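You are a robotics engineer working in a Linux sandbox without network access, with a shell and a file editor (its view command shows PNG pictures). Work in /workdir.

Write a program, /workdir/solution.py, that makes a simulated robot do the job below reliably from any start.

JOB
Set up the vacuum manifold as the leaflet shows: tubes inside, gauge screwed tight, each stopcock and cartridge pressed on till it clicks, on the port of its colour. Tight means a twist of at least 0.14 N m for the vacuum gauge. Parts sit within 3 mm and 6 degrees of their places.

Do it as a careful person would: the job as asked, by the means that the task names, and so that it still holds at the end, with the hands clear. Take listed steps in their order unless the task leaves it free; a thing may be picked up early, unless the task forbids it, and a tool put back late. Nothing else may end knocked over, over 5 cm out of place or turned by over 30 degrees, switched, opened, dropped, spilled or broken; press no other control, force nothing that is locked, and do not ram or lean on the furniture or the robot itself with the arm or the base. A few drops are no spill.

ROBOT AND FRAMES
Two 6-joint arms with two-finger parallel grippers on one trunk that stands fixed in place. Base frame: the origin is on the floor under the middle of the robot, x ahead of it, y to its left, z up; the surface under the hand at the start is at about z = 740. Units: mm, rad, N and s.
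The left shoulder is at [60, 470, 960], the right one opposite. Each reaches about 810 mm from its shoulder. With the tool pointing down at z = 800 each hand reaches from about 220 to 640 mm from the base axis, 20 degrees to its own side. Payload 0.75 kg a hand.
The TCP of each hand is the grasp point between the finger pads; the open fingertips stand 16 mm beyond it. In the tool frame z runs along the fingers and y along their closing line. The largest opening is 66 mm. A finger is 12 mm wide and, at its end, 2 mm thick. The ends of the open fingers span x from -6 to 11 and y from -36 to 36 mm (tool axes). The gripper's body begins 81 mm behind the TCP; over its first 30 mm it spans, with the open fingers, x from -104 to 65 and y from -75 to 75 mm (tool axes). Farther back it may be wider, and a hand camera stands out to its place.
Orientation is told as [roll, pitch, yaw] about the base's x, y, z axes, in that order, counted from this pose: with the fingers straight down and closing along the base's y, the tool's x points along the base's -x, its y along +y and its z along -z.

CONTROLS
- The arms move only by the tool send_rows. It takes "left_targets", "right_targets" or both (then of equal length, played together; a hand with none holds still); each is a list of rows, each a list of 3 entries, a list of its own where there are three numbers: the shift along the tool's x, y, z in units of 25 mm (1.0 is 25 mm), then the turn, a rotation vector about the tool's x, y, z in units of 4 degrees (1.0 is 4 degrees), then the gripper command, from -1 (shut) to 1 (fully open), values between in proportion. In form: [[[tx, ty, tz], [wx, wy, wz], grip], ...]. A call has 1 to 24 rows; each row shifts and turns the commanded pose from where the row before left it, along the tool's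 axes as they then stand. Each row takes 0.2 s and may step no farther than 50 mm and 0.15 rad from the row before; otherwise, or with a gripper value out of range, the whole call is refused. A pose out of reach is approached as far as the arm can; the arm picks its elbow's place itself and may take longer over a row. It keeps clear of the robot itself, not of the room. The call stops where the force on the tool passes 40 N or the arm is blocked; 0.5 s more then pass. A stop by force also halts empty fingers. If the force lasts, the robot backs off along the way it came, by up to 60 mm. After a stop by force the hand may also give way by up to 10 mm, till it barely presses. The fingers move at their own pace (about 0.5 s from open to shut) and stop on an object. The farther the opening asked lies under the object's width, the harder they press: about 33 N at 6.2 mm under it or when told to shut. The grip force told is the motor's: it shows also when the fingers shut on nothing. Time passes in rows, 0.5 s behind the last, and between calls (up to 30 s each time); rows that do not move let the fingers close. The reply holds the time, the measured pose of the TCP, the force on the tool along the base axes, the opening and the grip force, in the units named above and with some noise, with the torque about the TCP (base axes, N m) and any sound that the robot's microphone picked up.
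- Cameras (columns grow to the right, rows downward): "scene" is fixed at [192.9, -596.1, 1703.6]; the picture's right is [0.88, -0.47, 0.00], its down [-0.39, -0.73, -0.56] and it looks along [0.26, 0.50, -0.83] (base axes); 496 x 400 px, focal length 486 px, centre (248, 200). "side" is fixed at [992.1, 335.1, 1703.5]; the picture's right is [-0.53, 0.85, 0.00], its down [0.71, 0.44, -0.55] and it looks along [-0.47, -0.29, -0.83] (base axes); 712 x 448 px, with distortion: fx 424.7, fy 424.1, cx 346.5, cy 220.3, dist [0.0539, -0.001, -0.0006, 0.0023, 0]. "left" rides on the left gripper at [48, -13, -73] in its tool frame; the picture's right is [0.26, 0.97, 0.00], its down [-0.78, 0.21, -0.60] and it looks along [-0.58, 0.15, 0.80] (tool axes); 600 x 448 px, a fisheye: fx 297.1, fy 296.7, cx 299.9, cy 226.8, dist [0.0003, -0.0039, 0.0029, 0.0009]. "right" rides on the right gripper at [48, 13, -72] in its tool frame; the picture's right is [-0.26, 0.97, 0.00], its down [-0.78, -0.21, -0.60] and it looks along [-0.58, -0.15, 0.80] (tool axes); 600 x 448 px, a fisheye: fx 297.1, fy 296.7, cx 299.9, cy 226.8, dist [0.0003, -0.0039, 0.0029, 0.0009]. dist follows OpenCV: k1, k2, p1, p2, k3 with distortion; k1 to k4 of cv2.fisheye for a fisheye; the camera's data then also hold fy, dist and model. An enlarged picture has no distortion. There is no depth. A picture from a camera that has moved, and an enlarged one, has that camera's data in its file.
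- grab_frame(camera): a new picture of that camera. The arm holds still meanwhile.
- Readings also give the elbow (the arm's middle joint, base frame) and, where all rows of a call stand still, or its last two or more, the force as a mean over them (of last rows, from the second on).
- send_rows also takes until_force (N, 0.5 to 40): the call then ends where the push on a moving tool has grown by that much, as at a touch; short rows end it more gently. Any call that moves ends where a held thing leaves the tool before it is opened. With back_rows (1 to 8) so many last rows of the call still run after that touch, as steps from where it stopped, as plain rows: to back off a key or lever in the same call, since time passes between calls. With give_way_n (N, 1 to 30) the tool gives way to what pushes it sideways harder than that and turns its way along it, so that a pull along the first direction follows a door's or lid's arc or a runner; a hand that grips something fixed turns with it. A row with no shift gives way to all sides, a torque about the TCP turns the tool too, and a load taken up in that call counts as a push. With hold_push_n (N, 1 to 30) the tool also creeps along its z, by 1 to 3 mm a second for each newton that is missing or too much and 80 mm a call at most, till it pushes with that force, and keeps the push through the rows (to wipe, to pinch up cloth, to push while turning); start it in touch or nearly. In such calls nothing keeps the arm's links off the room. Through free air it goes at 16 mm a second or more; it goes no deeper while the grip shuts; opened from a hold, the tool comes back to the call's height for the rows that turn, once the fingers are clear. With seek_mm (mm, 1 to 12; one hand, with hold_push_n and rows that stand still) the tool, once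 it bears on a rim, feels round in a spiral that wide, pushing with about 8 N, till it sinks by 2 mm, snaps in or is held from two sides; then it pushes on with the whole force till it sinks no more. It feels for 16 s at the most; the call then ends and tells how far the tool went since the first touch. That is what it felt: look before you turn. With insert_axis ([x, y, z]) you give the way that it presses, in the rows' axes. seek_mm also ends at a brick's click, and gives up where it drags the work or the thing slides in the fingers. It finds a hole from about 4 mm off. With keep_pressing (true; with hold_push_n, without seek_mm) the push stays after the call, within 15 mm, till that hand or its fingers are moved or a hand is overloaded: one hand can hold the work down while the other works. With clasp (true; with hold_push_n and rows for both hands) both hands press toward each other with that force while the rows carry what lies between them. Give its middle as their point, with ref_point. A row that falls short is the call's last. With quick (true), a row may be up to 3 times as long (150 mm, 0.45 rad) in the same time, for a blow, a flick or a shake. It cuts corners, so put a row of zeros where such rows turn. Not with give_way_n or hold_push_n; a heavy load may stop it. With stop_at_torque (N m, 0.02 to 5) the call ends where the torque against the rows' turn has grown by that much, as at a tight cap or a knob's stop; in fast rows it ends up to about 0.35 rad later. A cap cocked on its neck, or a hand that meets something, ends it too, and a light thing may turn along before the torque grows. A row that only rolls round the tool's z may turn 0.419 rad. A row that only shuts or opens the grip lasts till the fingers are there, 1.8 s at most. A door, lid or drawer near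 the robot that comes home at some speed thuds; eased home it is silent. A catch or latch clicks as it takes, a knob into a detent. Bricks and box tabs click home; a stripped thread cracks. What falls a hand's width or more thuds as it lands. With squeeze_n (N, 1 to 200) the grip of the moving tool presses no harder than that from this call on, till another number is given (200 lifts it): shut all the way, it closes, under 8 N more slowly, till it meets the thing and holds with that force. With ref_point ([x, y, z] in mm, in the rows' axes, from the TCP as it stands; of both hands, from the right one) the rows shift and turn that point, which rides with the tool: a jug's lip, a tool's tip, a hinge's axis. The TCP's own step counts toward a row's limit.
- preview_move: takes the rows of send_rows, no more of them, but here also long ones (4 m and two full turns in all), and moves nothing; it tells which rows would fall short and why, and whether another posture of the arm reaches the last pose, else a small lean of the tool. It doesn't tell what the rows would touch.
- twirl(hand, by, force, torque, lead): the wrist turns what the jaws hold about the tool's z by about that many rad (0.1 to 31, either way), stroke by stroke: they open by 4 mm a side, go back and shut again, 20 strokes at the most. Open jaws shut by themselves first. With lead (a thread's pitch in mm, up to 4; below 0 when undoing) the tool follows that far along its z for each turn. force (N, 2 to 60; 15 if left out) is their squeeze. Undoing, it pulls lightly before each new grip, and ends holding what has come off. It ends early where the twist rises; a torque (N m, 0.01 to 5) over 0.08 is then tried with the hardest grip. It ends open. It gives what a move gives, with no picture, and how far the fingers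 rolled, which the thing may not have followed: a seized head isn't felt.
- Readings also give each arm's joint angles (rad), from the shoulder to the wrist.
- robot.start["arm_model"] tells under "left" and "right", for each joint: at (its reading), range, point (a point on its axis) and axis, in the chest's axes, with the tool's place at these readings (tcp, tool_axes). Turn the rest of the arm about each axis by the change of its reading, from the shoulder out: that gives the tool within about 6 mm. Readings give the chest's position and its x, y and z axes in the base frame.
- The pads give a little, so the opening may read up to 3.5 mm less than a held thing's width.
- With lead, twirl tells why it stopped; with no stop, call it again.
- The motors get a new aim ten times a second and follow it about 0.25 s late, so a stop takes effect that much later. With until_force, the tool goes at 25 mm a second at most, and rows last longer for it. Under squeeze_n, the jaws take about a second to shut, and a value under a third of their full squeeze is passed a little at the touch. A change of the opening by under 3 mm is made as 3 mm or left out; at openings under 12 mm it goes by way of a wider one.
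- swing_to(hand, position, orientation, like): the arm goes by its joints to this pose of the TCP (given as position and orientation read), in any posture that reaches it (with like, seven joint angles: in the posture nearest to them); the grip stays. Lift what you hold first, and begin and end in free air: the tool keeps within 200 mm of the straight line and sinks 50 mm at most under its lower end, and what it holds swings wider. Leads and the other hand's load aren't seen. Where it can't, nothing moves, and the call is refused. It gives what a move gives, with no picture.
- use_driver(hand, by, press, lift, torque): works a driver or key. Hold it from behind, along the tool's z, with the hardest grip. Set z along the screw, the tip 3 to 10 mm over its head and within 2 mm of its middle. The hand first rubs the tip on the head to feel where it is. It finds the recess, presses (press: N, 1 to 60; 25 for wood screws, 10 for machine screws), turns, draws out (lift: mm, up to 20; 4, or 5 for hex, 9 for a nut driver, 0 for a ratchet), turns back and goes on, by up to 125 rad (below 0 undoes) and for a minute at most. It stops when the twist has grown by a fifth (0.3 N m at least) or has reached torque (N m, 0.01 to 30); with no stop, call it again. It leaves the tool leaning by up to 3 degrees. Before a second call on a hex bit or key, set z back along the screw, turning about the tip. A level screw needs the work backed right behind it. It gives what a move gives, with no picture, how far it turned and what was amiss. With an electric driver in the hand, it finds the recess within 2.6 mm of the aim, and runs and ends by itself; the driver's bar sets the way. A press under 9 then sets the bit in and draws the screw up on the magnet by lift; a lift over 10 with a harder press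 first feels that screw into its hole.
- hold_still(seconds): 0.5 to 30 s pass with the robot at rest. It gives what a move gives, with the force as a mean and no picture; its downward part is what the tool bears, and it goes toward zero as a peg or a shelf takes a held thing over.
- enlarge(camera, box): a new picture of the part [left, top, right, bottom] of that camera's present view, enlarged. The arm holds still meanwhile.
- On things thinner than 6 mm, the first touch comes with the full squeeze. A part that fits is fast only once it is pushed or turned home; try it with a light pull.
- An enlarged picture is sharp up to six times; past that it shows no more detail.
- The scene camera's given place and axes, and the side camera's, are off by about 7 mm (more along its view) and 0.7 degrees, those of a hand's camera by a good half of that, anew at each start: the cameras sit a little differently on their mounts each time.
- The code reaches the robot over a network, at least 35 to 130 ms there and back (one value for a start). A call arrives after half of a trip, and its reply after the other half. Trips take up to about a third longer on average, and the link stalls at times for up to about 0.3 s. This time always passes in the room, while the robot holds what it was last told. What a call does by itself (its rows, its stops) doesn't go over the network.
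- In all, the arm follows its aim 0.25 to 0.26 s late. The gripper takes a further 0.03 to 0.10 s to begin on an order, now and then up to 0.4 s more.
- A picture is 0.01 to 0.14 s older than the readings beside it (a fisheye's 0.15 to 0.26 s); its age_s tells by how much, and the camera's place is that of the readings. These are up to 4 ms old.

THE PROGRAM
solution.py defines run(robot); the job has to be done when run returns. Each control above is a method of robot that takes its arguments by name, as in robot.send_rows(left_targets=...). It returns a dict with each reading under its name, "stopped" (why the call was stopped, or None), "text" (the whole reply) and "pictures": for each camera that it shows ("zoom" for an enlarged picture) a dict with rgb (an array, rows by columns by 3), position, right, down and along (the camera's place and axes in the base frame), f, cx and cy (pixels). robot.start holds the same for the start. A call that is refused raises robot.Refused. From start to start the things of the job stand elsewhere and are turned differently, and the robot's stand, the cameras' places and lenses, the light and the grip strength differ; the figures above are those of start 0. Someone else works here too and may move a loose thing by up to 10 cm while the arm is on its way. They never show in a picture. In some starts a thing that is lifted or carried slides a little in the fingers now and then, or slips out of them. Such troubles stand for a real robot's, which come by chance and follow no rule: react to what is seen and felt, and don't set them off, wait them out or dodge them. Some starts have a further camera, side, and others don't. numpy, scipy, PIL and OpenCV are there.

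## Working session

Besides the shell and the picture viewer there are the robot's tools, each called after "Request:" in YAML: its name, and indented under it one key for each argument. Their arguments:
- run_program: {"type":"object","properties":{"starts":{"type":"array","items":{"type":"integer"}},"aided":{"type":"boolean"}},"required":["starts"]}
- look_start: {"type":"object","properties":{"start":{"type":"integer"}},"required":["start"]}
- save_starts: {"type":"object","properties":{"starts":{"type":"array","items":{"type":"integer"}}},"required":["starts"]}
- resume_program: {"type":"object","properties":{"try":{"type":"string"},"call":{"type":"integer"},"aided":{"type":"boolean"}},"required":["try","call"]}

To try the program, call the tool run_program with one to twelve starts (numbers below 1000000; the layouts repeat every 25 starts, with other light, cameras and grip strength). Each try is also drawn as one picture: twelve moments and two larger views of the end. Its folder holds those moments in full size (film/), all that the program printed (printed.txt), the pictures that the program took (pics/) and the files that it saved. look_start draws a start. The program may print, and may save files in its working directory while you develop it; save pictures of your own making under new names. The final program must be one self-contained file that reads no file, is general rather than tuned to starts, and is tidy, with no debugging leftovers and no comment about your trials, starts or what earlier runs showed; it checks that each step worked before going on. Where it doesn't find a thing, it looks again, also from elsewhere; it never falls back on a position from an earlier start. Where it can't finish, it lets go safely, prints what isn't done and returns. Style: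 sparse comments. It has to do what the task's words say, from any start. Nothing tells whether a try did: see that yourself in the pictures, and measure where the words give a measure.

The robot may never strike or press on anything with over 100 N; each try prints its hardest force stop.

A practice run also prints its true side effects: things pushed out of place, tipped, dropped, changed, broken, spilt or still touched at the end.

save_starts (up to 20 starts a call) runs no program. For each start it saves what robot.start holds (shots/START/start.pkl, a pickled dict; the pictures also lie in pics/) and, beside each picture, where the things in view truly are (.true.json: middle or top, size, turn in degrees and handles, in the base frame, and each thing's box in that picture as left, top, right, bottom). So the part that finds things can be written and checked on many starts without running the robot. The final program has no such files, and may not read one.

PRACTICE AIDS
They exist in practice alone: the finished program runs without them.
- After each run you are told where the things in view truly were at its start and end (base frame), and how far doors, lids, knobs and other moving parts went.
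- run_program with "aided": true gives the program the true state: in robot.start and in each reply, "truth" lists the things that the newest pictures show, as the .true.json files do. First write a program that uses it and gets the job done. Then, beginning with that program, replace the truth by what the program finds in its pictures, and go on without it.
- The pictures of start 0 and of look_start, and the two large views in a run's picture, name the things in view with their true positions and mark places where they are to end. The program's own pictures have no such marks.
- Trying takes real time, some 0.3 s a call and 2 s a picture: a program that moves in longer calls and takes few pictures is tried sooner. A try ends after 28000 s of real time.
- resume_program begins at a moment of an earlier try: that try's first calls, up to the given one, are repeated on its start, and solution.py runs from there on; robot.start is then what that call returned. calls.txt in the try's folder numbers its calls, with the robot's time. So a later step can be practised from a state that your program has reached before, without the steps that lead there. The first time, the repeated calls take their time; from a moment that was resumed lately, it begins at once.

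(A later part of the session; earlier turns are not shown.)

```bash
cd /workdir && cat src/a_geometry.py src/b_shapes.py src/c_vision.py
```

```text
"""Sets up the vacuum manifold: carrier, tubes, lid, gauge, stopcocks, cartridges.

Things are found by fitting their edges to the hand cameras' pictures, and the same fits calibrate the arms.
Lengths are in mm, poses are 4 x 4 matrices, headings and tilts are in degrees.
"""
import itertools
from contextlib import suppress

import cv2
import numpy as np
from scipy.optimize import linear_sum_assignment
from scipy.spatial import ConvexHull
from scipy.spatial.transform import Rotation

TABLE = 740.0
UP = np.array([0.0, 0.0, 1.0])
DOWN = np.diag([-1.0, 1.0, -1.0])


class Failed(Exception):
    """A step cannot be finished."""


# ---------------------------------------------------------------- geometry

def rot(vector):
    return cv2.Rodrigues(np.array(vector, float))[0]


def rotvec(R):
    axis = np.array([R[2, 1] - R[1, 2], R[0, 2] - R[2, 0], R[1, 0] - R[0, 1]]) / 2
    sine, cosine = np.linalg.norm(axis), (np.trace(R) - 1) / 2
    if cosine < -0.9:
        return Rotation.from_matrix(R).as_rotvec()
    return axis * (np.arctan2(sine, cosine) / sine if sine > 1e-12 else 1.0)


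def pose(R, position):
    T = np.eye(4)
    T[:3, :3], T[:3, 3] = R, position
    return T


def inv(T):
    return pose(T[:3, :3].T, -T[:3, :3].T @ T[:3, 3])


def shift(x=0.0, y=0.0, z=0.0):
    return pose(np.eye(3), [x, y, z])


def spin(degrees):
    return pose(rot([0, 0, np.radians(degrees)]), [0, 0, 0])


def twist(step):
    return pose(rot(step[3:]), step[:3])


def untwist(T):
    return np.r_[T[:3, 3], rotvec(T[:3, :3])]


def apply(T, points):
    return np.asarray(points, float) @ T[:3, :3].T + T[:3, 3]


def unit(v):
    return v / (np.linalg.norm(v, axis=-1, keepdims=True) + 1e-12)


def wrap(degrees):
    return (degrees + 180) % 360 - 180


def yaw_of(T):
    return np.degrees(np.arctan2(T[1, 0], T[0, 0]))


def lean_of(T):
    return np.degrees(np.arccos(np.clip(T[2, 2], -1, 1)))


def level(T):
    return shift(*T[:3, 3]) @ spin(yaw_of(T))


def tool(heading, tilt, position=(0, 0, 0)):
    """A tool pose whose fingers lean from straight down toward the heading."""
    return pose(rot([0, 0, np.radians(heading)]) @ rot([0, -np.radians(tilt), 0]) @ DOWN, position)


def between(A, B, share):
    turn = rotvec(A[:3, :3].T @ B[:3, :3])
    return pose(A[:3, :3] @ rot(turn * share), A[:3, 3] + (B[:3, 3] - A[:3, 3]) * share)


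def apart(A, B):
    """Distance (mm) and angle (rad) between two poses."""
    step = untwist(inv(A) @ B)
    return np.linalg.norm(step[:3]), np.linalg.norm(step[3:])


# ---------------------------------------------------------------- shapes

class Shape:
    """Edges to look for, and convex solids (as planes) that hide edges or stand in the way."""

    def __init__(self, pitch=2.5):
        self.pitch, self.weight = pitch, 1.0
        self.points, self.dirs, self.weights = np.zeros((0, 3)), np.zeros((0, 3)), np.zeros(0)
        self.flanks, self.solids, self.glass = [], [], []

    def faint(self, weight):
        """Edges added from here on count this much."""
        self.weight = weight
        return self

    def edge(self, points, dirs, weights=None):
        self.points = np.vstack([self.points, points])
        self.dirs = np.vstack([self.dirs, dirs])
        self.weights = np.r_[self.weights, np.full(len(points), self.weight) if weights is None else weights]
        return self

    def steps(self, length):
        count = max(2, int(length / self.pitch))
        return (np.arange(count) + 0.5) / count

    def line(self, a, b):
        span = np.subtract(b, a, dtype=float)
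        steps = self.steps(np.linalg.norm(span))
        return self.edge(a + np.outer(steps, span), np.tile(unit(span), (len(steps), 1)))

    def ring(self, z, r, x=0.0, y=0.0):
        angle = 2 * np.pi * self.steps(2 * np.pi * r)
        c, s = np.cos(angle), np.sin(angle)
        return self.edge(np.c_[x + r * c, y + r * s, z + 0 * c], np.c_[-s, c, 0 * c])

    def rect(self, x0, x1, y0, y1, z, corner=0.0):
        for x, y in ((x0, y0), (x1, y1)):
            self.line((x0 + corner, y, z), (x1 - corner, y, z)).line((x, y0 + corner, z), (x, y1 - corner, z))
        return self

    def posts(self, x0, x1, y0, y1, z0, z1):
        for x, y in itertools.product((x0, x1), (y0, y1)):
            self.line((x, y, z0), (x, y, z1))
        return self

    def flank(self, z0, z1, r, x=0.0, y=0.0):
        """The two sides of an upright cylinder, wherever it is seen from."""
        self.flanks += [(x, y, z0 + (z1 - z0) * step, r, self.weight) for step in self.steps(z1 - z0)]
        return self

    def box(self, x0, x1, y0, y1, z0, z1, glass=False):
        planes = np.c_[np.vstack([-np.eye(3), np.eye(3)]), [x0, y0, z0, -x1, -y1, -z1]]
        (self.glass if glass else self.solids).append(planes)
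        return self

    def drum(self, z0, z1, r, x=0.0, y=0.0, glass=False):
        angle = np.arange(12) * np.pi / 6
        c, s = np.cos(angle), np.sin(angle)
        planes = np.vstack([np.c_[c, s, 0 * c, -(0.97 * r + c * x + s * y)], [0, 0, -1, z0], [0, 0, 1, -z1]])
        (self.glass if glass else self.solids).append(planes)
        return self

    def rod(self, z0, z1, r, x=0.0, y=0.0):
        return self.drum(z0, z1, r, x, y).flank(z0, z1, r, x, y).ring(z0, r, x, y).ring(z1, r, x, y)

    def hull(self, points):
        self.solids.append(np.unique(ConvexHull(points).equations.round(6), axis=0))
        return self

    def add(self, other, x=0.0, y=0.0, z=0.0):
        offset = np.array([x, y, z], float)
        for mine, theirs in ((self.solids, other.solids), (self.glass, other.glass)):
            mine += [np.c_[p[:, :3], p[:, 3] - p[:, :3] @ offset] for p in theirs]
        self.flanks += [(a + x, b + y, c + z, r, weight) for a, b, c, r, weight in other.flanks]
        return self.edge(other.points + offset, other.dirs, other.weights)

    def corners(self):
        """Some points on the outside, down to the foot."""
        points = self.points[::8]
        return np.vstack([points, points * [1, 1, 0]])

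    def opaque(self):
        shape = Shape()
        shape.solids = self.solids + self.glass
        return shape

    def outline(self, eye):
        """Points, directions and weights of the edges as they lie for this eye."""
        x, y, z, r, weights = np.reshape(self.flanks, (-1, 5)).T
        toward = np.arctan2(eye[1] - y, eye[0] - x)
        spread = np.arccos(np.minimum(r / np.hypot(eye[0] - x, eye[1] - y), 1))
        sides = [np.c_[x + r * np.cos(a), y + r * np.sin(a), z] for a in (toward - spread, toward + spread)]
        return (np.vstack([self.points] + sides), np.vstack([self.dirs, np.tile(UP, (2 * len(x), 1))]),
                np.r_[self.weights, weights, weights])

    def hides(self, points, eye, grow):
        hidden = np.zeros(len(points), bool)
        for planes in self.solids:
            start = points @ planes[:, :3].T + planes[:, 3] - grow
            slope = planes[:, :3] @ eye + planes[:, 3] - grow - start
            slope[np.abs(slope) < 1e-9] = 1e-9
            cross = -start / slope
            hidden |= np.where(slope < 0, cross, 0).max(1).clip(0) < np.where(slope > 0, cross, 1).min(1).clip(None, 1)
        return hidden

    def distance(self, points):
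        """A lower bound on the distance from the nearest point to the solids."""
        return min([(points @ p[:, :3].T + p[:, 3]).max(1).min() for p in self.solids + self.glass], default=np.inf)


def finger_edges(gap):
    shape = Shape(1.3)
    for side in (1, -1):
        y = side * gap / 2
        shape.line((4, y, 16), (-4, y, 16))
        shape.line((5.25, y + side * 3.04, 14), (13.2, y + side * 19.9, -25))
        shape.line((-5.45, y + side * 0.09, 14), (-25.15, y + side * 5.61, -40))
    return shape


# Cuts through a finger: z, least and greatest x, inner and outer y beyond half the opening.
FINGER = [(16, -5, 5, 0, 2.2), (-25, -19.7, 13.2, 4, 19.9), (-33, -22.6, 25, 5, 30), (-62, -33, 25, 7.8, 34)]


def finger_corners(gap, side, cuts):
    return [(x, side * (gap / 2 + y), z) for z, x0, x1, y0, y1 in cuts for x in (x0, x1) for y in (y0, y1)]


def finger_solids(gap):
    shape = Shape()
    for side, i in itertools.product((1, -1), range(len(FINGER) - 1)):
        shape.hull(finger_corners(gap, side, FINGER[i:i + 2]))
    return shape


def hand_points(gap, lens):
    """Points on the outside of a gripper with its cameras."""
    cuts = [np.array(a) + (np.array(b) - a) * t
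            for a, b, n in zip(FINGER, FINGER[1:], (8, 1, 3)) for t in np.arange(n + 1) / n]
    fingers = finger_corners(gap, 1, cuts) + finger_corners(gap, -1, cuts)
    body = list(itertools.product((-30, 0, 30), np.linspace(-75, 75, 7), (-81, -111)))
    housing = list(itertools.product((-104, -70), (-25, 0, 25), (-95, -140)))
    camera = lens + np.array(list(itertools.product((-12, 3, 18), (-14, 0, 14), (7, -18))))
    return np.vstack([fingers, body, housing, camera])


PORTS = [(-100.0 + 35 * i, -15.0) for i in range(5)]
GAUGE_PORT = (100.0, -15.0)
PORT_TOP = 47.0
RIM = 105.0
TANK_FLOOR = 8.0
LID_PLUG = 13.0
HOLE_TOP = 51.0
KNOB = (0.0, 18.0, 77.0)
KNOB_TOP = (0.0, 18.0, 83.0)
BAR = (-3.0, -15.2, 29.0)


def tank_shape():
    shape = Shape().rect(-130, 130, -58, 58, RIM).rect(-121.4, 121.4, -49.1, 49.1, RIM).faint(0.5)
    for a, b in itertools.product((-110, 110), (-40, 40)):
        shape.rect(a - 10, a + 10, b - 10, b + 10, 1.5)
    for wall in ((-130, -122, -58, 58), (122, 130, -58, 58), (-130, 130, -58, -50), (-130, 130, 50, 58)):
        shape.box(*wall, 0, RIM, glass=True).box(*wall, RIM - 2, RIM)
    return shape


def carrier_shape():
    shape = Shape().rect(-119, 119, -47, 47, 4, corner=9).box(-119, 119, -47, 47, 0, 4)
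    for x, y in PORTS:
        shape.ring(HOLE_TOP, 8.7, x, y)
    block = (-117, 57, -31, 1)
    shape.rect(*block, HOLE_TOP).box(*block, 4, HOLE_TOP).faint(0.6).posts(*block, 4, HOLE_TOP)
    shape.faint(0.3).rect(*block, 24.3).rect(-119, 119, -47, 47, 1.8, corner=9).faint(0.6)
    x, y = KNOB[:2]
    shape.flank(4, 66, 6, x, y).drum(4, 70, 6, x, y).flank(70, 89.5, 9, x, y).drum(70, 89.5, 9, x, y)
    return shape.ring(92, 6.5, x, y).drum(89, 92, 6.5, x, y)


def lid_shape():
    shape = Shape().rect(-130, 130, -58, 58, 21, corner=4).box(-130, 130, -58, 58, LID_PLUG, 21)
    for (x, y), outer, inner in zip(PORTS + [GAUGE_PORT], [8.4] * 5 + [9.9], [4.6] * 5 + [6.6]):
        shape.faint(1.0).rod(36, PORT_TOP, outer, x, y).faint(0.5).ring(PORT_TOP, inner, x, y)
    bar = (-114.5, 120, -29.9, -0.5)
    return shape.rect(*bar, 36, corner=3).box(*bar, 21, 36).box(-121, 121, -49, 49, 0, LID_PLUG)


def rack_shape(x0, x1, height):
    shape = Shape().rect(x0, x1, -22, 22, height).box(x0, x1, -22, 22, 0, height)
    return shape.faint(0.6).rect(x0, x1, -22, 22, 0).posts(x0, x1, -22, 22, 0, height)


class Kind:
    """A kind of part, standing upright with its foot at the origin."""

    def __init__(self, name, shape, length, radius, grip, slots, foot, paint=None):
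        self.name, self.shape, self.length, self.radius = name, shape, length, radius
        self.grip, self.slots, self.foot, self.paint = grip, slots, foot, paint


SLOTS = [-80.0, -40.0, 0.0, 40.0, 80.0]
TUBE = Kind('tube', Shape(1.5).faint(0.4).drum(0, 85, 8, glass=True).flank(8, 62, 8).rod(62, 78.2, 8).flank(78.2, 85, 8)
            .ring(85, 8), 85, 8, 70, SLOTS, 5)
LEVER = Shape().box(8.9, 12.2, -1.65, 1.65, 8.6, 28.4).hull(
    [(x, 4.2 * np.cos(a), 18.5 + 4.2 * np.sin(a)) for x in (-8, 9) for a in np.arange(12) * np.pi / 6])
STOPCOCK = Kind('stopcock', Shape(1.2).rod(9, 35, 7).drum(0, 9, 2).add(LEVER), 35, 7, 25, SLOTS, 7, (32, 7))
CARTRIDGE = Kind('cartridge', Shape(1.5).rod(39, 61, 7.85).rod(73, 75, 10.45).ring(75, 6.7)
                 .drum(10, 73, 7.75).drum(0, 10, 2, glass=True), 75, 7.75, 55, SLOTS, 5, (50, 7.85))
GAUGE = Kind('gauge', Shape(1.5).drum(23, 41.5, 20).flank(23, 41.5, 20).ring(23, 20).ring(43.4, 18)
             .drum(0, 10, 4.8).drum(10, 23, 8),
             43.4, 20, 32, [137.0], 7)


# ---------------------------------------------------------------- vision

class View:
    """A picture, the camera's pose, and the (shape, pose in the camera, margin) of what may block the sight."""

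    def __init__(self, picture, camera=np.eye(4)):
        self.camera, self.blockers = camera, []
        self.rgb = picture['rgb'].astype(np.float32)
        self.image = cv2.GaussianBlur(np.sqrt(self.rgb * 255), (0, 0), 0.7)
        self.size = np.array(self.rgb.shape[1::-1])
        self.focal = np.array([picture['f'], picture.get('fy', picture['f'])])
        self.centre = np.array([picture['cx'], picture['cy']]) - 0.5
        self.dist = picture['dist'] if picture.get('model') == 'fisheye' else None

    def project(self, points):
        if self.dist is None:
            return points[..., :2] / np.maximum(points[..., 2:], 1e-3) * self.focal + self.centre
        r = np.hypot(points[..., 0], points[..., 1]) + 1e-9
        angle = np.arctan2(r, points[..., 2])
        bent = angle * np.polyval([*self.dist[::-1], 1], np.minimum(angle, 1.3) ** 2)
        return points[..., :2] * (bent / r)[..., None] * self.focal + self.centre

    def sample(self, pixels, image=None):
        pixels = pixels.astype(np.float32)
        return cv2.remap(self.image if image is None else image, pixels[..., 0], pixels[..., 1],
                         cv2.INTER_LINEAR, borderMode=cv2.BORDER_REPLICATE)

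    def sees(self, points):
        pixels = self.project(points)
        seen = (points[:, 2] > 5) & (pixels > 4).all(1) & (pixels < self.size - 5).all(1)
        for shape, X, margin in self.blockers:
            seen[seen] = ~shape.hides(apply(inv(X), points[seen]), inv(X)[:3, 3], margin)
        return seen

    def edges(self, shape, X):
        """The shape's edges in sight: points, pixels, normals, weights, and their share of all that face the camera."""
        eye = inv(X)[:3, 3]
        points, dirs, weights = shape.outline(eye)
        facing = ~shape.hides(points, eye, -0.3)
        seen = facing & self.sees(apply(X, points))
        points, dirs, weights = points[seen], dirs[seen], weights[seen]
        pixels = self.project(apply(X, points))
        normals = unit(self.project(apply(X, points + 0.05 * dirs)) - pixels)[:, ::-1] * [1, -1]
        keep = np.unique((pixels // 4) @ [1, 1000] * 4 + direction_bins(normals) // 2, return_index=True)[1]
        return points[keep], pixels[keep], normals[keep], weights[keep], seen.sum() / max(facing.sum(), 1)

    def nearest_edge(self, pixels, normals, span, floor):
        """How far along each normal the likeliest edge lies, and whether there is one."""
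        steps = np.arange(-span - 2, span + 3.0)
        across = pixels[:, None] + steps[None, :, None] * normals[:, None]
        along = (normals[:, ::-1] * [1, -1])[:, None]
        profile = sum(self.sample(across + k * along) for k in (-1.5, 0, 1.5)) / 3
        slope = np.linalg.norm(profile[:, 2:] - profile[:, :-2], axis=-1) / 2
        before, here, after = slope[:, :-2], slope[:, 1:-1], slope[:, 2:]
        peaks = (here >= before) & (here > after) & (here > floor)
        merit = peaks * np.sqrt(here) * np.exp(-(steps[2:-2] / span) ** 2)
        best = np.arange(len(pixels)), merit.argmax(1)
        bend = np.minimum(before[best] - 2 * here[best] + after[best], -1e-6)
        found = peaks[best]
        return found * (steps[2:-2][best[1]] + (before[best] - after[best]) / (2 * bend)), found

    def colour(self, points):
        """Median colour at the points in sight, with the cast of the light taken out; None if they are hidden."""
        seen = self.sees(points)
        if not seen.any():
            return None
        return np.median(self.sample(self.project(points[seen])[None], self.rgb)[0], axis=0) / self.white()

    def white(self):
        pixels = self.rgb[::6, ::6].reshape(-1, 3) + 1
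        grey = pixels[(pixels.min(1) > 0.6 * pixels.max(1)) & (pixels.max(1) > 50) & (pixels.max(1) < 245)]
        return np.median(grey / grey.mean(1, keepdims=True), axis=0) if len(grey) > 50 else np.ones(3)


class Fit:
    """The pose X of a shape in the camera; score is the share of its edge points in sight that lie on an edge."""

    def __init__(self, view, shape, X, sigma, spans=(14, 10, 7, 5, 4, 3, 3), frame=np.eye(4), floor=2.0):
        self.X, self.score, self.share, self.count, self.total, self.info = X, 0.0, 0.0, 0, 1.0, np.zeros((6, 6))
        prior, back = inv(X @ frame), inv(frame)
        stiffness = np.diag(1 / np.square(sigma if len(sigma) == 6 else np.repeat(sigma, 3)))
        for span in spans:
            points, pixels, normals, weights, self.share = view.edges(shape, self.X)
            if len(points) < 8:
                self.score = 0.0
                return
            offset, found = view.nearest_edge(pixels, normals, span, floor)
            goal, scale = pixels + offset[:, None] * normals, max(span / 4, 0.7)
            nudged = [view.project(apply(self.X @ frame @ twist(step) @ back, points)) for step in 1e-4 * np.eye(6)]
            slopes = ((np.array(nudged) - pixels) * normals).sum(2).T / 1e-4
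            for _ in range(3):
                error = ((goal - view.project(apply(self.X, points))) * normals).sum(1)
                weight = found * weights / (1 + (error / scale) ** 2) ** 2 / (2 * scale) ** 2
                self.info = slopes.T @ (weight[:, None] * slopes)
                pull = slopes.T @ (weight * error) - stiffness @ untwist(prior @ self.X @ frame)
                self.X = self.X @ frame @ twist(np.linalg.solve(self.info + stiffness, pull)) @ back
            hits = found & (np.abs(error) < 1.1)
            self.score, self.count, self.total = hits @ weights / weights.sum(), hits.sum(), weights.sum()


def edge_maps(image, full=6.0):
    """Eight blurred maps of how clear an edge is, one for each direction of its normal."""
    gx, gy = cv2.Sobel(image, -1, 1, 0) / 8, cv2.Sobel(image, -1, 0, 1) / 8
    slopes = [np.linalg.norm(gx * np.cos(a) + gy * np.sin(a), axis=-1) for a in np.arange(8) * np.pi / 8]
    maps = []
    for k in range(8):
        clear = cv2.dilate(np.clip((slopes[k] - slopes[(k + 4) % 8]) / full, 0, 1), np.ones((3, 3)))
        clear = cv2.GaussianBlur(clear, (0, 0), 1.5)
        maps.append(clear - cv2.blur(clear, (25, 25)))
    return np.array(maps)


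def direction_bins(normals):
    return np.round(np.arctan2(normals[:, 1], normals[:, 0]) * 8 / np.pi).astype(int) % 8


def search(view, shape, height, centre, radius, yaws, count=8):
    """The likeliest poses in the room of a shape that stands level at this height."""
    cell, pad = 2.0, 90
    half = int(radius / cell) + pad
    grid = np.stack(np.meshgrid(*[np.arange(-half, half + 1) * cell + c for c in centre[:2]]), -1)
    keep = (shape.dirs[:, 2] == 0) & (shape.points[:, 2] > 1) & ~shape.hides(shape.points, np.array([0, 0, 1e4]), -0.3)
    keep = np.flatnonzero(keep)[::max(1, keep.sum() // 130)]
    points, dirs, weights = shape.points[keep], shape.dirs[keep], shape.weights[keep].tolist()
    maps = {}
    for z in np.unique(points[:, 2]):
        plane = apply(inv(view.camera), np.dstack([grid, np.full(grid.shape[:2], height + z)]))
        seen = view.sees(plane[::4, ::4].reshape(-1, 3)).reshape(plane[::4, ::4].shape[:2]).astype(np.float32)
        seen = cv2.erode(cv2.resize(seen, grid.shape[1::-1]), np.ones((5, 5)))
        maps[z] = edge_maps(view.sample(view.project(plane))) * seen
    width = 2 * (half - pad) + 1
    found = []
    for yaw in yaws:
        cells = np.round(apply(spin(yaw), points)[:, :2] / cell).astype(int) + pad
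        bins = direction_bins(apply(spin(yaw + 90), dirs))
        total = sum(weight * maps[z][k, j:j + width:2, i:i + width:2]
                    for z, k, (i, j), weight in zip(points[:, 2], bins, cells, weights))
        for _ in range(3):
            j, i = np.unravel_index(total.argmax(), total.shape)
            found.append((total[j, i], *grid[2 * j + pad, 2 * i + pad], yaw))
            total[max(j - 4, 0):j + 5, max(i - 4, 0):i + 5] = -np.inf
    best = []
    for _, x, y, yaw in sorted(found, reverse=True):
        if len(best) < count and all(np.hypot(x - a, y - b) > 15 or abs(wrap(yaw - c)) > 8 for a, b, c in best):
            best.append((x, y, yaw))
    return [shift(x, y, height) @ spin(yaw) for x, y, yaw in best]


def best_guesses(view, shape, X, guesses, count):
    """Of many poses of a shape near X, those whose edges fall best on the picture's."""
    maps = np.pad(edge_maps(cv2.pyrDown(view.image), 10.0), ((0, 0), (1, 1), (1, 1)))
    points, _, normals, weights, _ = view.edges(shape, X)
    bins, merits = direction_bins(normals), []
    for guess in guesses:
        i, j = (view.project(apply(guess, points)) / 2 + 1.5).astype(int).clip(0, np.array(maps.shape[:0:-1]) - 1).T
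        merits.append(maps[bins, j, i] @ weights)
    return [guesses[i] for i in np.argsort(merits)[::-1][:count]]


def refit(view, shape, X, sigma, moves, frame=np.eye(4)):
    """The best fit near X; long edges alone can hold a fit at a wrong place, so the moves round it are tried too."""
    fit, centre = Fit(view, shape, X, sigma, frame=frame), X
    moves = np.array([frame @ twist(move) @ inv(frame) for move in itertools.product(*moves)])
    for _ in range(2):
        if fit.score > 0.92:
            break
        guesses = best_guesses(view, shape, centre, centre @ moves, 4)
        fits = [fit] + [Fit(view, shape, guess, sigma, (7, 5, 4, 3, 3), frame) for guess in guesses]
        most = max(fit.total for fit in fits)
        fit = max(fits, key=lambda fit: (fit.score - 0.4) * fit.total / most - 0.003 * apart(fit.X @ frame, X @ frame)[0])
        centre = fit.X
    return fit


def best_slot(view, shape, fit, pitch):
    """A row of like parts also fits fairly well one place along, so those places are compared."""
    others = [Fit(view, shape, fit.X @ shift(x=x), (5, 0.025)) for x in (-pitch, pitch) if pitch and fit.score < 0.9]
    return max([fit] + [other for other in others if other.score > fit.score + 0.05 and other.share > 0.5],
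               key=lambda fit: fit.score)


def lever_turn(view, X):
    """How far a stopcock is turned from the pose X, by where its grey lever hides its body; None if that is unclear."""
    eye = inv(X)[:3, 3]
    angle, z = np.meshgrid(np.arctan2(eye[1], eye[0]) + np.arcsin(np.linspace(-0.9, 0.9, 48)), np.linspace(10, 33, 30))
    points = np.c_[7 * np.cos(angle.ravel()), 7 * np.sin(angle.ravel()), z.ravel()]
    points = points[view.sees(apply(X, points))]
    if len(points) < 300:
        return None
    rgb = view.sample(view.project(apply(X, points))[None], view.rgb)[0] + 4
    tints = rgb / rgb.sum(1, keepdims=True) - 1 / 3
    body = np.median(tints, axis=0)
    grey = np.clip(1 - 2 * tints @ body / (body @ body + 1e-9), -0.5, 0.5)
    turns = np.arange(-50, 50.1, 0.5)
    merits = [LEVER.hides(apply(spin(-turn), points), apply(spin(-turn), eye), 0) @ grey for turn in turns]
    merits = np.convolve(merits, np.hanning(11) / 5, 'same')
    return turns[merits.argmax()] if merits.max() > max(0.7 * grey.clip(0).sum(), 15) else None


def saturation(rgb):
    return 1 - (rgb.min() + 4) / (rgb.max() + 4)


def hue(rgb):
    return np.arctan2(np.sqrt(3) * (rgb[1] - rgb[2]), 2 * rgb[0] - rgb[1] - rgb[2])
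```

```bash
cd /workdir && cat src/d_arm.py src/e_room.py src/f_skills.py
```

```text
# ---------------------------------------------------------------- arms

JOINTS = [0, 1, 3, 4, 5, 6]
AXES = np.eye(3)[[2, 1, 1, 0, 1, 0]]  # with the arm stretched out along x
STIFFNESS = np.array([90, 122, 230, 43, 80, 20.0])  # N m / rad
FRICTION = np.array([3.2, 1.1, 6.2, 2.3, 4.2, 2.6]) / 1000  # rad
SHOULDER_FRICTION = 39.5e-6  # rad more for each mm of reach
SAG = 6.0  # N at the wrist that the motors leave to the joints' springs
OPEN = 66.0
PINCH = 12.0  # the fingers bear on a thing this far beyond the TCP


class Stopped(Failed):
    """The robot cut a move short."""


class Lost(Failed):
    """A thing has left the fingers."""


class Arm:
    """Kinematics, calibration and command of one arm; q holds the joint angles of the pose that is read."""

    def __init__(self, robot, side):
        self.robot, self.side = robot, side
        start = robot.start
        model = start['arm_model'][side]
        points = np.vstack([np.array(model['point'])[[1, 3, 5]], model['tcp']]) + start['chest position']
        self.shoulder, self.links = points[0], np.linalg.norm(np.diff(points, axis=0), axis=1)
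        self.pivots = self.shoulder + np.outer(np.r_[0, np.cumsum(self.links)][[0, 0, 1, 2, 2, 2]], [1, 0, 0])
        self.rest = tool(0, 90, self.shoulder + [self.links.sum(), 0, 0])
        self.wrist = np.array([0, 0, -self.links[2]])
        zero = self.angles(pose(np.array(model['tool_axes']).T, points[3])) - np.array(model['at'])[JOINTS]
        self.limits = np.array(model['range'])[JOINTS] + (zero * AXES[:, 1])[:, None]
        self.offsets, self.flange, self.bias = np.zeros(6), np.eye(4), np.zeros(6)
        self.grip, self.load, self.push, self.held, self.sense = OPEN, 0.0, 0.0, None, np.zeros(6)
        self.take(start)
        self.aim = self.felt_aim()
        picture = start['pictures'][side]
        axes = Rotation.from_matrix(np.c_[picture['right'], picture['down'], picture['along']]).as_matrix()
        self.lens = inv(self.reading) @ pose(axes, picture['position'])
        self.fisheye = View(picture)

    def chain(self, q):
        T, axes, pivots = np.eye(4), [], []
        for axis, pivot, angle in zip(AXES, self.pivots, q):
            axes.append(T[:3, :3] @ axis)
            pivots.append(apply(T, pivot))
            R = rot(axis * angle)
            T = T @ pose(R, pivot - R @ pivot)
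        return T @ self.rest, np.array(axes), np.array(pivots)

    def angles(self, T):
        """Joint angles of the ideal arm at the pose T, elbow up; the arm stretches out where T is too far."""
        reach = apply(T, self.wrist) - self.shoulder
        a, b, d = *self.links[:2], np.linalg.norm(reach)
        rise = np.arcsin(reach[2] / d)
        bend = np.arccos(np.clip([(a * a + d * d - b * b) / (2 * a * d), (b * b + d * d - a * a) / (2 * b * d)], -1, 1))
        waist = np.arctan2(reach[1], reach[0])
        shoulder, pitch = -rise - bend[0], -rise + bend[1]
        R = rot([0, -pitch, 0]) @ rot([0, 0, -waist]) @ T[:3, :3] @ self.rest[:3, :3].T
        return np.array([waist, shoulder, pitch - shoulder, np.arctan2(R[1, 0], -R[2, 0]),
                         np.arccos(np.clip(R[0, 0], -1, 1)), np.arctan2(R[0, 1], R[0, 2])])

    def place(self, q=None):
        """Where the tool truly is at the readings q."""
        return self.chain((self.q if q is None else q) + self.offsets)[0] @ self.flange

    def solve(self, T):
        return self.angles(T @ inv(self.flange)) - self.offsets

    def stretch(self, T):
        return np.linalg.norm(apply(T @ inv(self.flange), self.wrist) - self.shoulder)

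    def ease(self, T):
        """Positive where T is reached clear of full stretch, of the joints' ends and of the wrist's singularity."""
        q = self.solve(T)
        room = np.minimum(q - self.limits[:, 0], self.limits[:, 1] - q).min() - 0.1
        return min((595 - self.stretch(T)) / 30, (q[4] - 0.25) / 0.3, room / 0.2, (1.7 - abs(q[3])) / 0.5)

    def bearing(self, point):
        return np.degrees(np.arctan2(point[1] - self.shoulder[1], point[0] - self.shoulder[0]))

    def take(self, reply):
        self.reply = reply
        turn = Rotation.from_euler('xyz', reply[self.side + '_orientation']).as_matrix()
        self.reading = pose(turn @ DOWN, reply[self.side + '_position'])
        self.q = self.angles(self.reading)
        self.gap = reply[self.side + '_finger_gap']

    def give(self, q, force, point=None):
        """How far the joints' springs give under a force at a point (the wrist, if none is named)."""
        _, axes, pivots = self.chain(q)
        levers = (pivots[4] if point is None else point) - pivots
        return np.cross(axes, levers) @ force / 1000 / STIFFNESS

    def felt_aim(self):
        """The commanded pose, worked out from the motors' load."""
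        force = self.reply.get(self.side + '_mean force') or self.reply[self.side + '_contact_force']
        torque = self.chain(self.q)[1] @ self.reply[self.side + '_wrist_torque'] / STIFFNESS
        return self.chain(self.q + self.give(self.q, SAG * UP - force) - torque)[0]

    def lead(self, q, sense, push=0.0):
        """The command that holds the joints at q while they slide in this sense and the fingers push downward."""
        pinch, wrist = apply(self.chain(q)[0], [(0, 0, PINCH), self.wrist])
        friction = FRICTION + np.eye(6)[1] * SHOULDER_FRICTION * np.hypot(*(wrist - self.shoulder)[:2])
        return q + self.give(q, SAG * UP) + self.give(q, (self.load - push) * UP, pinch) + friction * sense + self.bias

    def rows_to(self, command):
        goal, start = self.chain(command)[0], self.aim
        far, angle = apart(start, goal)
        count = int(max(far / 45, angle / 0.14)) + 1
        rows = []
        for i in range(count):
            T = between(start, goal, (i + 1) / count)
            step = untwist(inv(self.aim) @ T)
            rows.append([list(step[:3] / 25), list(np.degrees(step[3:]) / 4), 2 * self.grip / OPEN - 1])
            self.aim = T
        return rows

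    def still(self, count):
        return [[[0, 0, 0], [0, 0, 0], 2 * self.grip / OPEN - 1]] * count

    def rows_along(self, path, push=0.0):
        """Rows that lead the joints through the path, with their friction taken up beforehand."""
        steps = np.diff([self.q, *path], axis=0)
        senses = np.clip(steps * min(len(path), 4) / 0.002, -1, 1)
        rows = self.rows_to(self.lead(self.q, 0.7 * senses[0], self.push))
        for q, sense, force in zip(path, senses, np.broadcast_to(push, len(path))):
            rows += self.rows_to(self.lead(q, sense, force))
            self.push = force
        self.sense = np.where(np.abs(path[-1] - self.q) > 0.008, np.trunc(senses[-1]), 0)
        return rows

    def learn(self):
        """Corrects the command's drift, and the model of the joints' lag, by where a free move came to rest."""
        if not self.load:
            self.aim = between(self.aim, self.felt_aim(), 0.25)
        miss = self.angles(self.aim) - self.lead(self.q, self.sense)
        self.bias += 0.25 * np.clip(miss, -0.012, 0.012) * np.abs(self.sense)

    def line(self, poses, step):
        """Joint angles along straight lines of the tool from pose to pose."""
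        path = []
        for start, goal in zip(poses, poses[1:]):
            far, angle = apart(start, goal)
            count = int(max(far, angle * 250) / step) + 1
            path += [self.solve(between(start, goal, (i + 1) / count)) for i in range(count)]
        return path

    def outline(self, gap=None):
        """Points on the hand and on what it holds, in the tool's frame."""
        points = hand_points(self.gap if gap is None else gap, self.lens[:3, 3])
        if self.held:
            points = np.vstack([points, apply(self.held.pose, self.held.corners)])
        return points


# ---------------------------------------------------------------- the room

class Thing:
    """A thing that stands level, with the parts that stand in it; spot is its x, y, z and yaw."""

    def __init__(self, name, body, turns, pitch):
        self.name, self.body, self.turns, self.pitch = name, body, turns, pitch
        self.parts, self.hues, self.order = {}, {}, None
        self.spot, self.height, self.carried = None, TABLE, False

    @property
    def pose(self):
        return shift(*self.spot[:3]) @ spin(self.spot[3])

    def put(self, T):
        self.spot = np.array([T[0, 3], T[1, 3], self.height, yaw_of(T), self.height])

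    def shape(self, without=None):
        shape = Shape().add(self.body)
        for key, (kind, position) in self.parts.items():
            if key != without:
                shape.add(kind.shape, *position)
        return shape

    def fill(self, kind):
        self.parts.update({(kind.name, i): (kind, (x, 0, kind.foot)) for i, x in enumerate(kind.slots)})
        return self


class Held:
    """What a hand holds: its shape, where it stood, its pose in the tool's frame, and the point that is pinched."""

    def __init__(self, name, shape, origin, held_pose, point, corners):
        self.name, self.shape, self.pose, self.point, self.corners = name, shape, held_pose, point, corners
        self.origin, self.cover, self.fast = origin, shape.opaque(), False


class Room:
    """What is known of the things, and the sightings from which their places and the arms' errors are estimated."""

    def __init__(self, arms):
        self.arms, self.sightings = arms, []
        self.tank = Thing('tank', tank_shape(), 180, 0)
        self.carrier = Thing('tube carrier', carrier_shape(), 360, 35)
        self.lid = Thing('lid', lid_shape(), 360, 35)
        self.tubes = Thing('tube rack', rack_shape(-105, 105, 32.5), 180, 40).fill(TUBE)
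        self.cocks = Thing('stopcock rack', rack_shape(-103, 167, 16), 360, 40).fill(STOPCOCK).fill(GAUGE)
        self.cartridges = Thing('cartridge rack', rack_shape(-105, 105, 27.6), 180, 40).fill(CARTRIDGE)
        self.things = [self.tank, self.carrier, self.lid, self.cocks, self.cartridges, self.tubes]

    def standing(self):
        return [thing for thing in self.things if thing.spot is not None and not thing.carried]

    def put(self, thing, T):
        """Notes a thing's new place; the tank and what is set into it go together."""
        stack = [other for other in self.standing() if other is self.tank or other.height > TABLE]
        for other in stack if thing in stack else [thing]:
            other.put(T)

    def forget(self, thing):
        self.sightings = [sighting for sighting in self.sightings if sighting[2] is not thing.spot]
        thing.spot, thing.hues = None, {}

    def vacant(self, thing, T):
        """Whether the thing could stand at T without running through another."""
        middle = apply(T, [(x, 0, 0) for x in (-80, 0, 80)])
        return not any((np.abs(apply(inv(other.pose), middle)[:, :2]) < [100, 30]).all(1).any()
                       for other in self.standing() if other is not thing and other.height == thing.height)

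    def obstacles(self, skip=(), without=None):
        """A function that tells how near some points come to the table and to the things."""
        solids = [(inv(thing.pose), thing.shape(without)) for thing in self.standing() if thing not in skip]

        def clearance(points, table=True):
            least = points[:, 2].min() - TABLE if table else np.inf
            for T, shape in solids:
                local = apply(T, points)
                near = local[(np.abs(local - [20, 0, 60]) < [200, 110, 130]).all(1)]
                if len(near):
                    least = min(least, shape.distance(near))
            return least
        return clearance

    def record(self, arm, thing, fit):
        spread = np.linalg.inv(fit.info + np.diag([1e-4] * 3 + [1] * 3)) + np.diag([1.0] * 3 + [0.003 ** 2] * 3)
        self.sightings = self.sightings[-89:] + [(arm, arm.q.copy(), thing.spot, fit.X, np.linalg.inv(spread))]
        self.calibrate()

    def calibrate(self):
        spots = list({id(spot): spot for _, _, spot, _, _ in self.sightings}.values())
        size = 12 * len(self.arms) + 4 * len(spots)
        column = {id(spot): 12 * len(self.arms) + 4 * i for i, spot in enumerate(spots)}
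        sigma = np.r_[([0.015] * 6 + [4.0] * 3 + [0.025] * 3) * len(self.arms), [1e3, 1e3, 1.5, 1e2] * len(spots)]
        for round_ in range(4):
            state = [np.r_[arm.offsets, untwist(arm.flange)] for arm in self.arms]
            state += [[0, 0, spot[2] - spot[4], 0] for spot in spots]
            normal, pull = np.diag(sigma ** -2), -np.concatenate(state) / sigma ** 2
            for arm, q, spot, X, weight in self.sightings:
                T, axes, pivots = arm.chain(q + arm.offsets)
                T = T @ arm.flange
                stand = shift(*spot[:3]) @ spin(spot[3])
                error = untwist(inv(T @ arm.lens @ X) @ stand)
                turns = np.vstack([axes, np.zeros((3, 3)), T[:3, :3].T])
                moves = np.cross(turns, spot[:3] - np.vstack([pivots, np.tile(T[:3, 3], (6, 1))]))
                moves[6:9] = T[:3, :3].T
                turns = np.vstack([-turns, np.zeros((3, 3)), np.radians(UP)])
                moves = np.vstack([-moves, np.eye(3), np.zeros(3)])
                slopes = np.c_[moves @ stand[:3, :3], turns @ stand[:3, :3]]
                if round_:
                    weight = weight / (1 + error @ weight @ error / 12)
                index = np.r_[12 * self.arms.index(arm) + np.arange(12), column[id(spot)] + np.arange(4)]
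                normal[np.ix_(index, index)] += slopes @ weight @ slopes.T
                pull[index] -= slopes @ weight @ error
            step = np.linalg.solve(normal, pull)
            for i, arm in enumerate(self.arms):
                arm.offsets = arm.offsets + step[12 * i:12 * i + 6]
                arm.flange = arm.flange @ twist(step[12 * i + 6:12 * i + 12])
            for spot in spots:
                spot[:4] += step[column[id(spot)]:column[id(spot)] + 4]


# ---------------------------------------------------------------- moving and looking

LOOKS = [(0, 0, 260), (-40, 0, 340), (60, 0, 340), (0, 90, 320), (0, -90, 320), (-40, 50, 240), (-40, -50, 240)]


class Skills:
    """Moves and looks of both hands."""

    def __init__(self, robot):
        self.robot = robot
        self.left, self.right = self.arms = [Arm(robot, 'left'), Arm(robot, 'right')]
        self.room = Room(self.arms)
        self.heard = ''

    def call(self, control, **arguments):
        try:
            reply = getattr(self.robot, control)(**arguments)
        except self.robot.Refused as refusal:
            raise Failed(f'{control} was refused: {refusal}') from None
        for arm in self.arms:
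            arm.take(reply)
        self.heard += reply['text']
        return reply

    def send(self, rows, **options):
        """Plays the rows of one hand or of both together."""
        count = max(map(len, rows.values()))
        rows = {arm: mine + arm.still(count - len(mine)) for arm, mine in rows.items()}
        for first in range(0, count, 24):
            try:
                reply = self.call('send_rows', **{arm.side + '_targets': mine[first:first + 24]
                                                  for arm, mine in rows.items()}, **options)
                for arm in self.arms:
                    if arm.held and arm.grip == 0 and arm.gap < 4:
                        raise Lost(f'the {arm.held.name} has slipped out of the fingers')
                if reply['stopped']:
                    raise Stopped(reply['stopped'])
            except Failed:
                for arm in rows:
                    arm.aim = arm.felt_aim()
                raise

    def follow(self, arm, path, push=0.0, free=True):
        self.send({arm: arm.rows_along(path, push) + arm.still(1)})
        if free:
            arm.learn()

    def slide(self, arm, goal, step=8.0, push=0.0, free=True):
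        self.follow(arm, arm.line([arm.place(), goal], step), push, free)

    def settle(self, arm, goal, point=(0, 0, PINCH), tolerance=0.8, tries=6):
        """Corrects the pose till a point that rides with the tool is at its goal."""
        for _ in range(tries):
            here = arm.place()
            miss = apply(goal, point) - apply(here, point)
            if np.hypot(*miss[:2]) < tolerance and abs(miss[2]) < 2.5 and apart(here, goal)[1] < 0.015:
                return
            self.slide(arm, goal)

    def jaws(self, *openings, squeeze_n=200):
        """Sets the opening of each (arm, mm) with the joints' friction unloaded."""
        rows = {}
        for arm, opening in openings:
            rows[arm] = arm.rows_to(arm.lead(arm.q, 0.0))
            arm.grip, arm.push = opening, 0.0
            rows[arm] += arm.still(5 if squeeze_n == 200 else 8)
        self.send(rows, squeeze_n=squeeze_n)

    def travel(self, arm, goal, opening=None):
        """Goes to a pose by way of a height at which the hand and its load clear everything."""
        if arm.stretch(goal) > 600:
            raise Failed(f'the {arm.side} hand cannot reach {goal[:3, 3].round()}')
        clearance, points = self.room.obstacles(), arm.outline(max(arm.gap, opening or 0))
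        start = arm.place()
        enough = min(15, clearance(apply(start, points)) - 1, clearance(apply(goal, points)) - 1)
        best = -np.inf, None
        for rise in (0, 20, 45, 80, 130):
            top = max(start[2, 3], goal[2, 3]) + rise
            over, above = (self.raised(arm, T, top if rise else T[2, 3]) for T in (start, goal))
            a, b = arm.solve(over), arm.solve(above)
            count = int(max(apart(over, above)[0] / 22, np.abs(b - a).max() / 0.08)) + 2
            shares = np.linspace(0, 1, count + 1)[1:]
            path = [a + (b - a) * s for s in (shares + (1 - np.cos(np.pi * shares)) / 2) / 2]
            if rise:
                path = arm.line([start, over], 15) + path + arm.line([above, goal], 12)
            least = clearance(np.vstack([apply(arm.place(q), points) for q in path]))
            best = max(best, (least, path), key=lambda option: option[0])
            if least >= enough:
                break
        if best[0] < min(enough, 3):
            raise Failed(f'the {arm.side} hand has no clear way to {goal[:3, 3].round()}')
        if opening is not None:
            arm.grip = opening
        self.follow(arm, best[1])

    @staticmethod
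    def raised(arm, T, height):
        """The pose T at this height, drawn in toward the shoulder as far as needed to reach it."""
        high = shift(z=height - T[2, 3]) @ T
        inward = unit((arm.shoulder - apply(high, arm.wrist)) * [1, 1, 0])
        for _ in range(40):
            if arm.stretch(high) <= max(590, arm.stretch(T)) + 0.01:
                break
            high = shift(*4 * inward) @ high
        return high

    @staticmethod
    def home(arm):
        return tool(0, 0, arm.shoulder * [1, 0.9, 1] + [270, 0, 30])

    def park(self, arm):
        self.travel(arm, self.home(arm))

    def picture(self, arm, points=None):
        """A view of the hand's camera, enlarged round some points (in the camera's frame) if any are given."""
        if points is None:
            picture = self.robot.grab_frame(camera=arm.side)['pictures'][arm.side]
        else:
            size = arm.fisheye.size
            pixels = arm.fisheye.project(points).clip(0, size)
            low, high = pixels.min(0), pixels.max(0)
            side = np.clip((high - low).max() + 30, 120, size[1])
            corner = np.clip((low + high - side) / 2, 0, size - side)
            box = [int(corner[0]), int(corner[1]), int(corner[0] + side), int(corner[1] + side)]
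            picture = self.robot.enlarge(camera=arm.side, box=box)['pictures']['zoom']
        view = View(picture, arm.place() @ arm.lens)
        view.blockers.append((finger_solids(arm.gap), inv(arm.lens), 0.8))
        return view

    def calibrate_lens(self, arm):
        """Finds where the camera sits on the hand from the outline of the open fingers."""
        shape, X = finger_edges(arm.gap), inv(arm.lens)
        view = self.picture(arm, apply(X, shape.points))
        view.blockers = []
        guesses = [X @ shift(*step) for step in itertools.product(np.arange(-9, 10, 2.0), repeat=3)]
        fits = [Fit(view, shape, guess, (8, 0.005), floor=8) for guess in best_guesses(view, shape, X, guesses, 4)]
        fit = max(fits, key=lambda fit: fit.score)
        if fit.score > 0.8:
            arm.flange = arm.flange @ arm.lens @ fit.X
            arm.lens = inv(fit.X)
        return fit.score > 0.8

    def look_pose(self, arm, point, distance, tilts=(0, 12, 24, 36)):
        """A pose from which the point is seen past the fingertips."""
        sight = arm.lens[:3, 3] + distance * unit(np.array([-0.33, -0.006 * arm.lens[1, 3], 0.94]))
        headings = (0, 20, -20, 45, -45, 80, -80) if tilts[0] == 0 else arm.bearing(point) + np.array([-15, 0, 15])
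        poses = [tool(heading, tilt, point) @ shift(*-sight) for tilt in tilts for heading in headings]
        return next((T for T in poses if arm.ease(T) > 0.4), max(poses, key=arm.ease))

    def add_blockers(self, arm, view, target):
        blockers = [(thing.shape(), inv(view.camera) @ thing.pose, 1.0)
                    for thing in self.room.standing() if thing is not target]
        if arm.held:
            blockers.append((arm.held.cover, inv(arm.lens) @ arm.held.pose, 1.0))
        view.blockers = view.blockers[:1] + blockers

    @staticmethod
    def paints(view, X, rack):
        """Colours of the painted parts in a rack, by their keys."""
        eye, colours = inv(X)[:3, 3], {}
        for key, (kind, position) in rack.parts.items():
            if kind.paint:
                z, radius = kind.paint
                toward = np.degrees(np.arctan2(eye[1] - position[1], eye[0] - position[0]))
                points = np.array([apply(shift(*position) @ spin(toward + a), [radius, 0, z + dz])
                                   for a in (-45, -20, 0, 20, 45) for dz in (-1.5, 0, 1.5)])
                points = points[~rack.shape(key).hides(points, eye, 0.3)]
                colours[key] = view.colour(apply(X, points)) if len(points) > 4 else None
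        return colours

    def colours(self, view, thing, X):
        """The colours in sight of the lid's ports or of the parts in a rack."""
        colours = self.paints(view, X, thing)
        if thing is self.room.lid and not thing.parts:
            colours = {i: view.colour(apply(X, Shape().ring(PORT_TOP, 6.5, x, y).points)) for i, (x, y) in enumerate(PORTS)}
        return {key: colour for key, colour in colours.items() if colour is not None}

    @staticmethod
    def plausible(view, thing, fit):
        T = view.camera @ fit.X
        return fit.score > 0.66 and fit.count >= 60 and lean_of(T) < 8 and abs(T[2, 3] - thing.height) < 22

    def hunt(self, arm, view, thing, centre, radius, yaws):
        """Searches a view for the thing near a point; gives the fit, or None."""
        self.add_blockers(arm, view, thing)
        shape = thing.shape()
        fits = [Fit(view, shape, inv(view.camera) @ T, (15, 0.06))
                for T in search(view, shape, thing.height, centre, radius, yaws)]
        for fit in sorted(fits, key=lambda fit: -fit.score * fit.share ** 0.5):
            if fit.share > 0.55 and fit.score > 0.68 and self.plausible(view, thing, fit):
                fit = best_slot(view, shape, fit, thing.pitch)
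                vivid = [saturation(colour) > 0.3 for colour in self.colours(view, thing, fit.X).values()]
                if self.room.vacant(thing, view.camera @ fit.X) and sum(vivid) >= 0.75 * len(vivid):
                    return fit
        return None

    def survey(self, arm, things, points):
        """Looks at one point after the other till all the things are found."""
        for point in points:
            missing = [thing for thing in things if thing.spot is None]
            if not missing:
                return
            self.travel(arm, self.look_pose(arm, [*point, TABLE], 340))
            view = self.picture(arm)
            for thing in missing:
                yaws = np.arange(-90 - thing.turns / 2, -90 + thing.turns / 2, 3.0)
                fit = self.hunt(arm, view, thing, point, 160, yaws)
                if fit:
                    thing.put(view.camera @ fit.X)
                    self.room.record(arm, thing, fit)
                    view.camera = arm.place() @ arm.lens
            for thing in missing:
                if thing.spot is not None and self.look_at(arm, thing, *LOOKS[0]) is None:
                    self.room.forget(thing)

    def measure(self, arm, thing, view=None, blockers=(), pitch=0):
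        """The thing's pose as the hand sees it from where it is, or None if it is not near its place."""
        shape = thing.shape()
        if view is None:
            view = self.picture(arm, apply(inv(arm.place() @ arm.lens) @ thing.pose, shape.points))
        self.add_blockers(arm, view, thing)
        view.blockers += blockers
        moves = [range(-15, 16, 3), range(-15, 16, 3), [0], [0], [0], (-0.05, 0, 0.05)]
        fit = best_slot(view, shape, refit(view, shape, inv(view.camera) @ thing.pose, (5, 0.025), moves), pitch)
        if not self.plausible(view, thing, fit):
            return None
        self.room.record(arm, thing, fit)
        seen = arm.place() @ arm.lens @ fit.X
        far, angle = apart(seen, thing.pose)
        if far > 4 or angle > 0.03:
            self.room.sightings.pop()
            self.room.put(thing, seen)
            self.room.record(arm, thing, fit)
        for key, colour in self.colours(view, thing, fit.X).items():
            thing.hues[key] = thing.hues.get(key, 0) + saturation(colour) ** 2 * np.exp(1j * hue(colour))
        return arm.place() @ arm.lens @ fit.X

    def look_at(self, arm, thing, dx, dy, distance):
        """Looks at the whole thing from above and searches for it if it has been moved; gives its pose, or None."""
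        centre, middle = thing.spot[:2], thing.height + 0.6 * thing.body.points[:, 2].max()
        self.travel(arm, self.look_pose(arm, [centre[0] + dx, centre[1] + dy, middle], distance),
                    None if arm.held else OPEN)
        seen = self.measure(arm, thing, pitch=thing.pitch)
        if seen is not None:
            return seen
        view = self.picture(arm)
        fit = self.hunt(arm, view, thing, centre, 150, thing.spot[3] + np.arange(-60, 61, 3.0))
        if not fit:
            return None
        self.room.put(thing, view.camera @ fit.X)
        self.room.record(arm, thing, fit)
        return thing.pose

    def locate(self, arm, thing, enough=lambda: True):
        """Looks at the thing from one side after the other till it is seen well enough."""
        for look in LOOKS:
            seen = self.look_at(arm, thing, *look)
            if seen is not None and enough():
                return seen
        raise Failed(f'the {thing.name} is not seen well')
```

```bash
cd /workdir && sed -n 150,220p dev.py; cat lg.sh; cat tmp/events.py; cat solution.py; ls runs; du -sh runs; df -h . | tail -1
```

```text
ALL=['prepare','draw_tank','put_carrier']+['put_tube:%d'%i for i in range(5)]+['centre_carrier','put_lid','put_gauge']+['put_cock:%d'%i for i in range(5)]+['put_cartridge:%d'%i for i in range(5)]+['check']

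wrapm(Job,'dip_in',lambda s,r,t,rim,dip:log('dip_in',r,untwist(inv(rim)@s.left.place()@s.left.held.pose)*[1,1,1,57,57,57]))
def truth(robot):
    out={}
    for c in ('scene','side','right','left'):
        try: t=robot.grab_frame(camera=c).get('truth',[])
        except Exception: continue
        for x in t: out[x['name']+(str(x['centre']) if x['name']=='collection tube' else '')]=x
    return out
def judge(job):
    t=truth(job.robot)
    if 'manifold tank' not in t: return
    k=t['manifold tank']; yaw=k['yaw'] if abs(wrap(k['yaw']+90))<90 else k['yaw']+180
    T=inv(shift(*k['centre'][:2],740)@spin(yaw)); bad=[]; worst=[0,0]
    want={'tube carrier':(0,0,54),'manifold lid':(0,0,115.5),'vacuum gauge':(100,-15,151)}
    for c,p in zip(('red','yellow','green','blue','purple'),PORTS):
        want[c+' stopcock']=(p[0]+2,p[1],147.5); want[c+' cartridge']=(*p,193.5)
    tubes=sorted([n for n in t if n.startswith('collection')],key=lambda n:apply(T,t[n]['centre'])[0])
    for n,p in zip(tubes,PORTS): want[n]=(*p,54.5)
    if len(tubes)<5: bad.append('%d tubes seen'%len(tubes))
    yaws=[]
    for n,p in want.items():
        if n not in t: bad.append(n+' unseen'); continue
        d=apply(T,t[n]['centre'])-p; a=max(t[n]['tilt'],abs(wrap(t[n]['yaw']-yaw)) if 'stopcock' in n or n in('tube carrier','manifold lid') else 0)
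        if 'stopcock' in n: yaws.append(wrap(t[n]['yaw']-yaw))
        log('judge',n,d,a)
        worst=[max(worst[0],np.linalg.norm(d)),max(worst[1],a)]
        if np.linalg.norm(d)>3.5 or a>5: bad.append(n[:18])
    print('JUDGE','OK' if not bad else ('BAD',len(bad),bad[:5]),'worst %.1f mm %d deg'%tuple(worst),'yaws',yaws,'calls',N['call'])
#!/bin/bash
# usage: lg.sh [run prefix] [width]
d=$(ls -d /workdir/runs/${1:-}* | tail -1)
sed 's/ bias.*//; s/array//g; s/  */ /g; s/\[ /[/g; s/ \]/]/g' $d/log.txt | cut -c1-${2:-200}
import sys,glob,re,numpy as np
for d in sorted(glob.glob('/workdir/runs/'+sys.argv[1]+'*')):
    print('##',d[14:])
    for l in open(d+'/log.txt'):
        l=re.sub(' +',' ',l.replace('array','').replace('[ ','[')).rstrip(); show=False
        if ' inspect ' in l:
            v=[np.array(x.split(),float) for x in re.findall(r'\[([-0-9. ]+)\]',l)[1:]]
            show=np.linalg.norm(v[1])>2.5 or np.linalg.norm(v[2])>3.5 or 'False' in l or float(re.search(r'sc ([0-9.]+)',l)[1])<0.68
        elif ' measure ' in l:
            v=np.array(re.search(r' d \[([-0-9. ]+)\]',l)[1].split(),float); show='FAIL' in l or np.linalg.norm(v)>8 and int(l[1:l.index(']')])>40
        elif '>>' in l: show='snap' not in l and not re.search(r'None . stops so far: [^/]*$',l)
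        else: show='False' in l or 'FAIL' in l or 'Error' in l or 'Failed' in l or 'RETRY' in l or 'SLOT' in l
        if show: print(l[:int(sys.argv[2]) if len(sys.argv)>2 else 160])
import sys; sys.path.insert(0,'/workdir')
from dev import *
def run(robot):
    N['dump']=0
    steps(Job(Proxy(robot)),ALL)
010_start1
011_start0
012_start0
013_start0
014_start0
015_start0
016_start0
017_start0
018_start0
019_start0
020_start0
021_start0
022_start0
023_start1
023_start2
023_start3
023_start4
024_start2
025_start1
025_start3
025_start5
025_start6
026_start10
026_start11
026_start3
026_start7
026_start8
026_start9
027_start0
027_start12
027_start2
027_start4
027_start5
027_start6
028_start2
029_start2
029_start25
029_start26
029_start27
029_start28
029_start29
029_start30
029_start31
029_start32
029_start33
029_start34
029_start6
030_start28
030_start34
030_start35
030_start36
030_start37
030_start50
030_start51
030_start52
030_start53
030_start54
11G	runs
/dev/vda        252G   13G   69G  16% /
```

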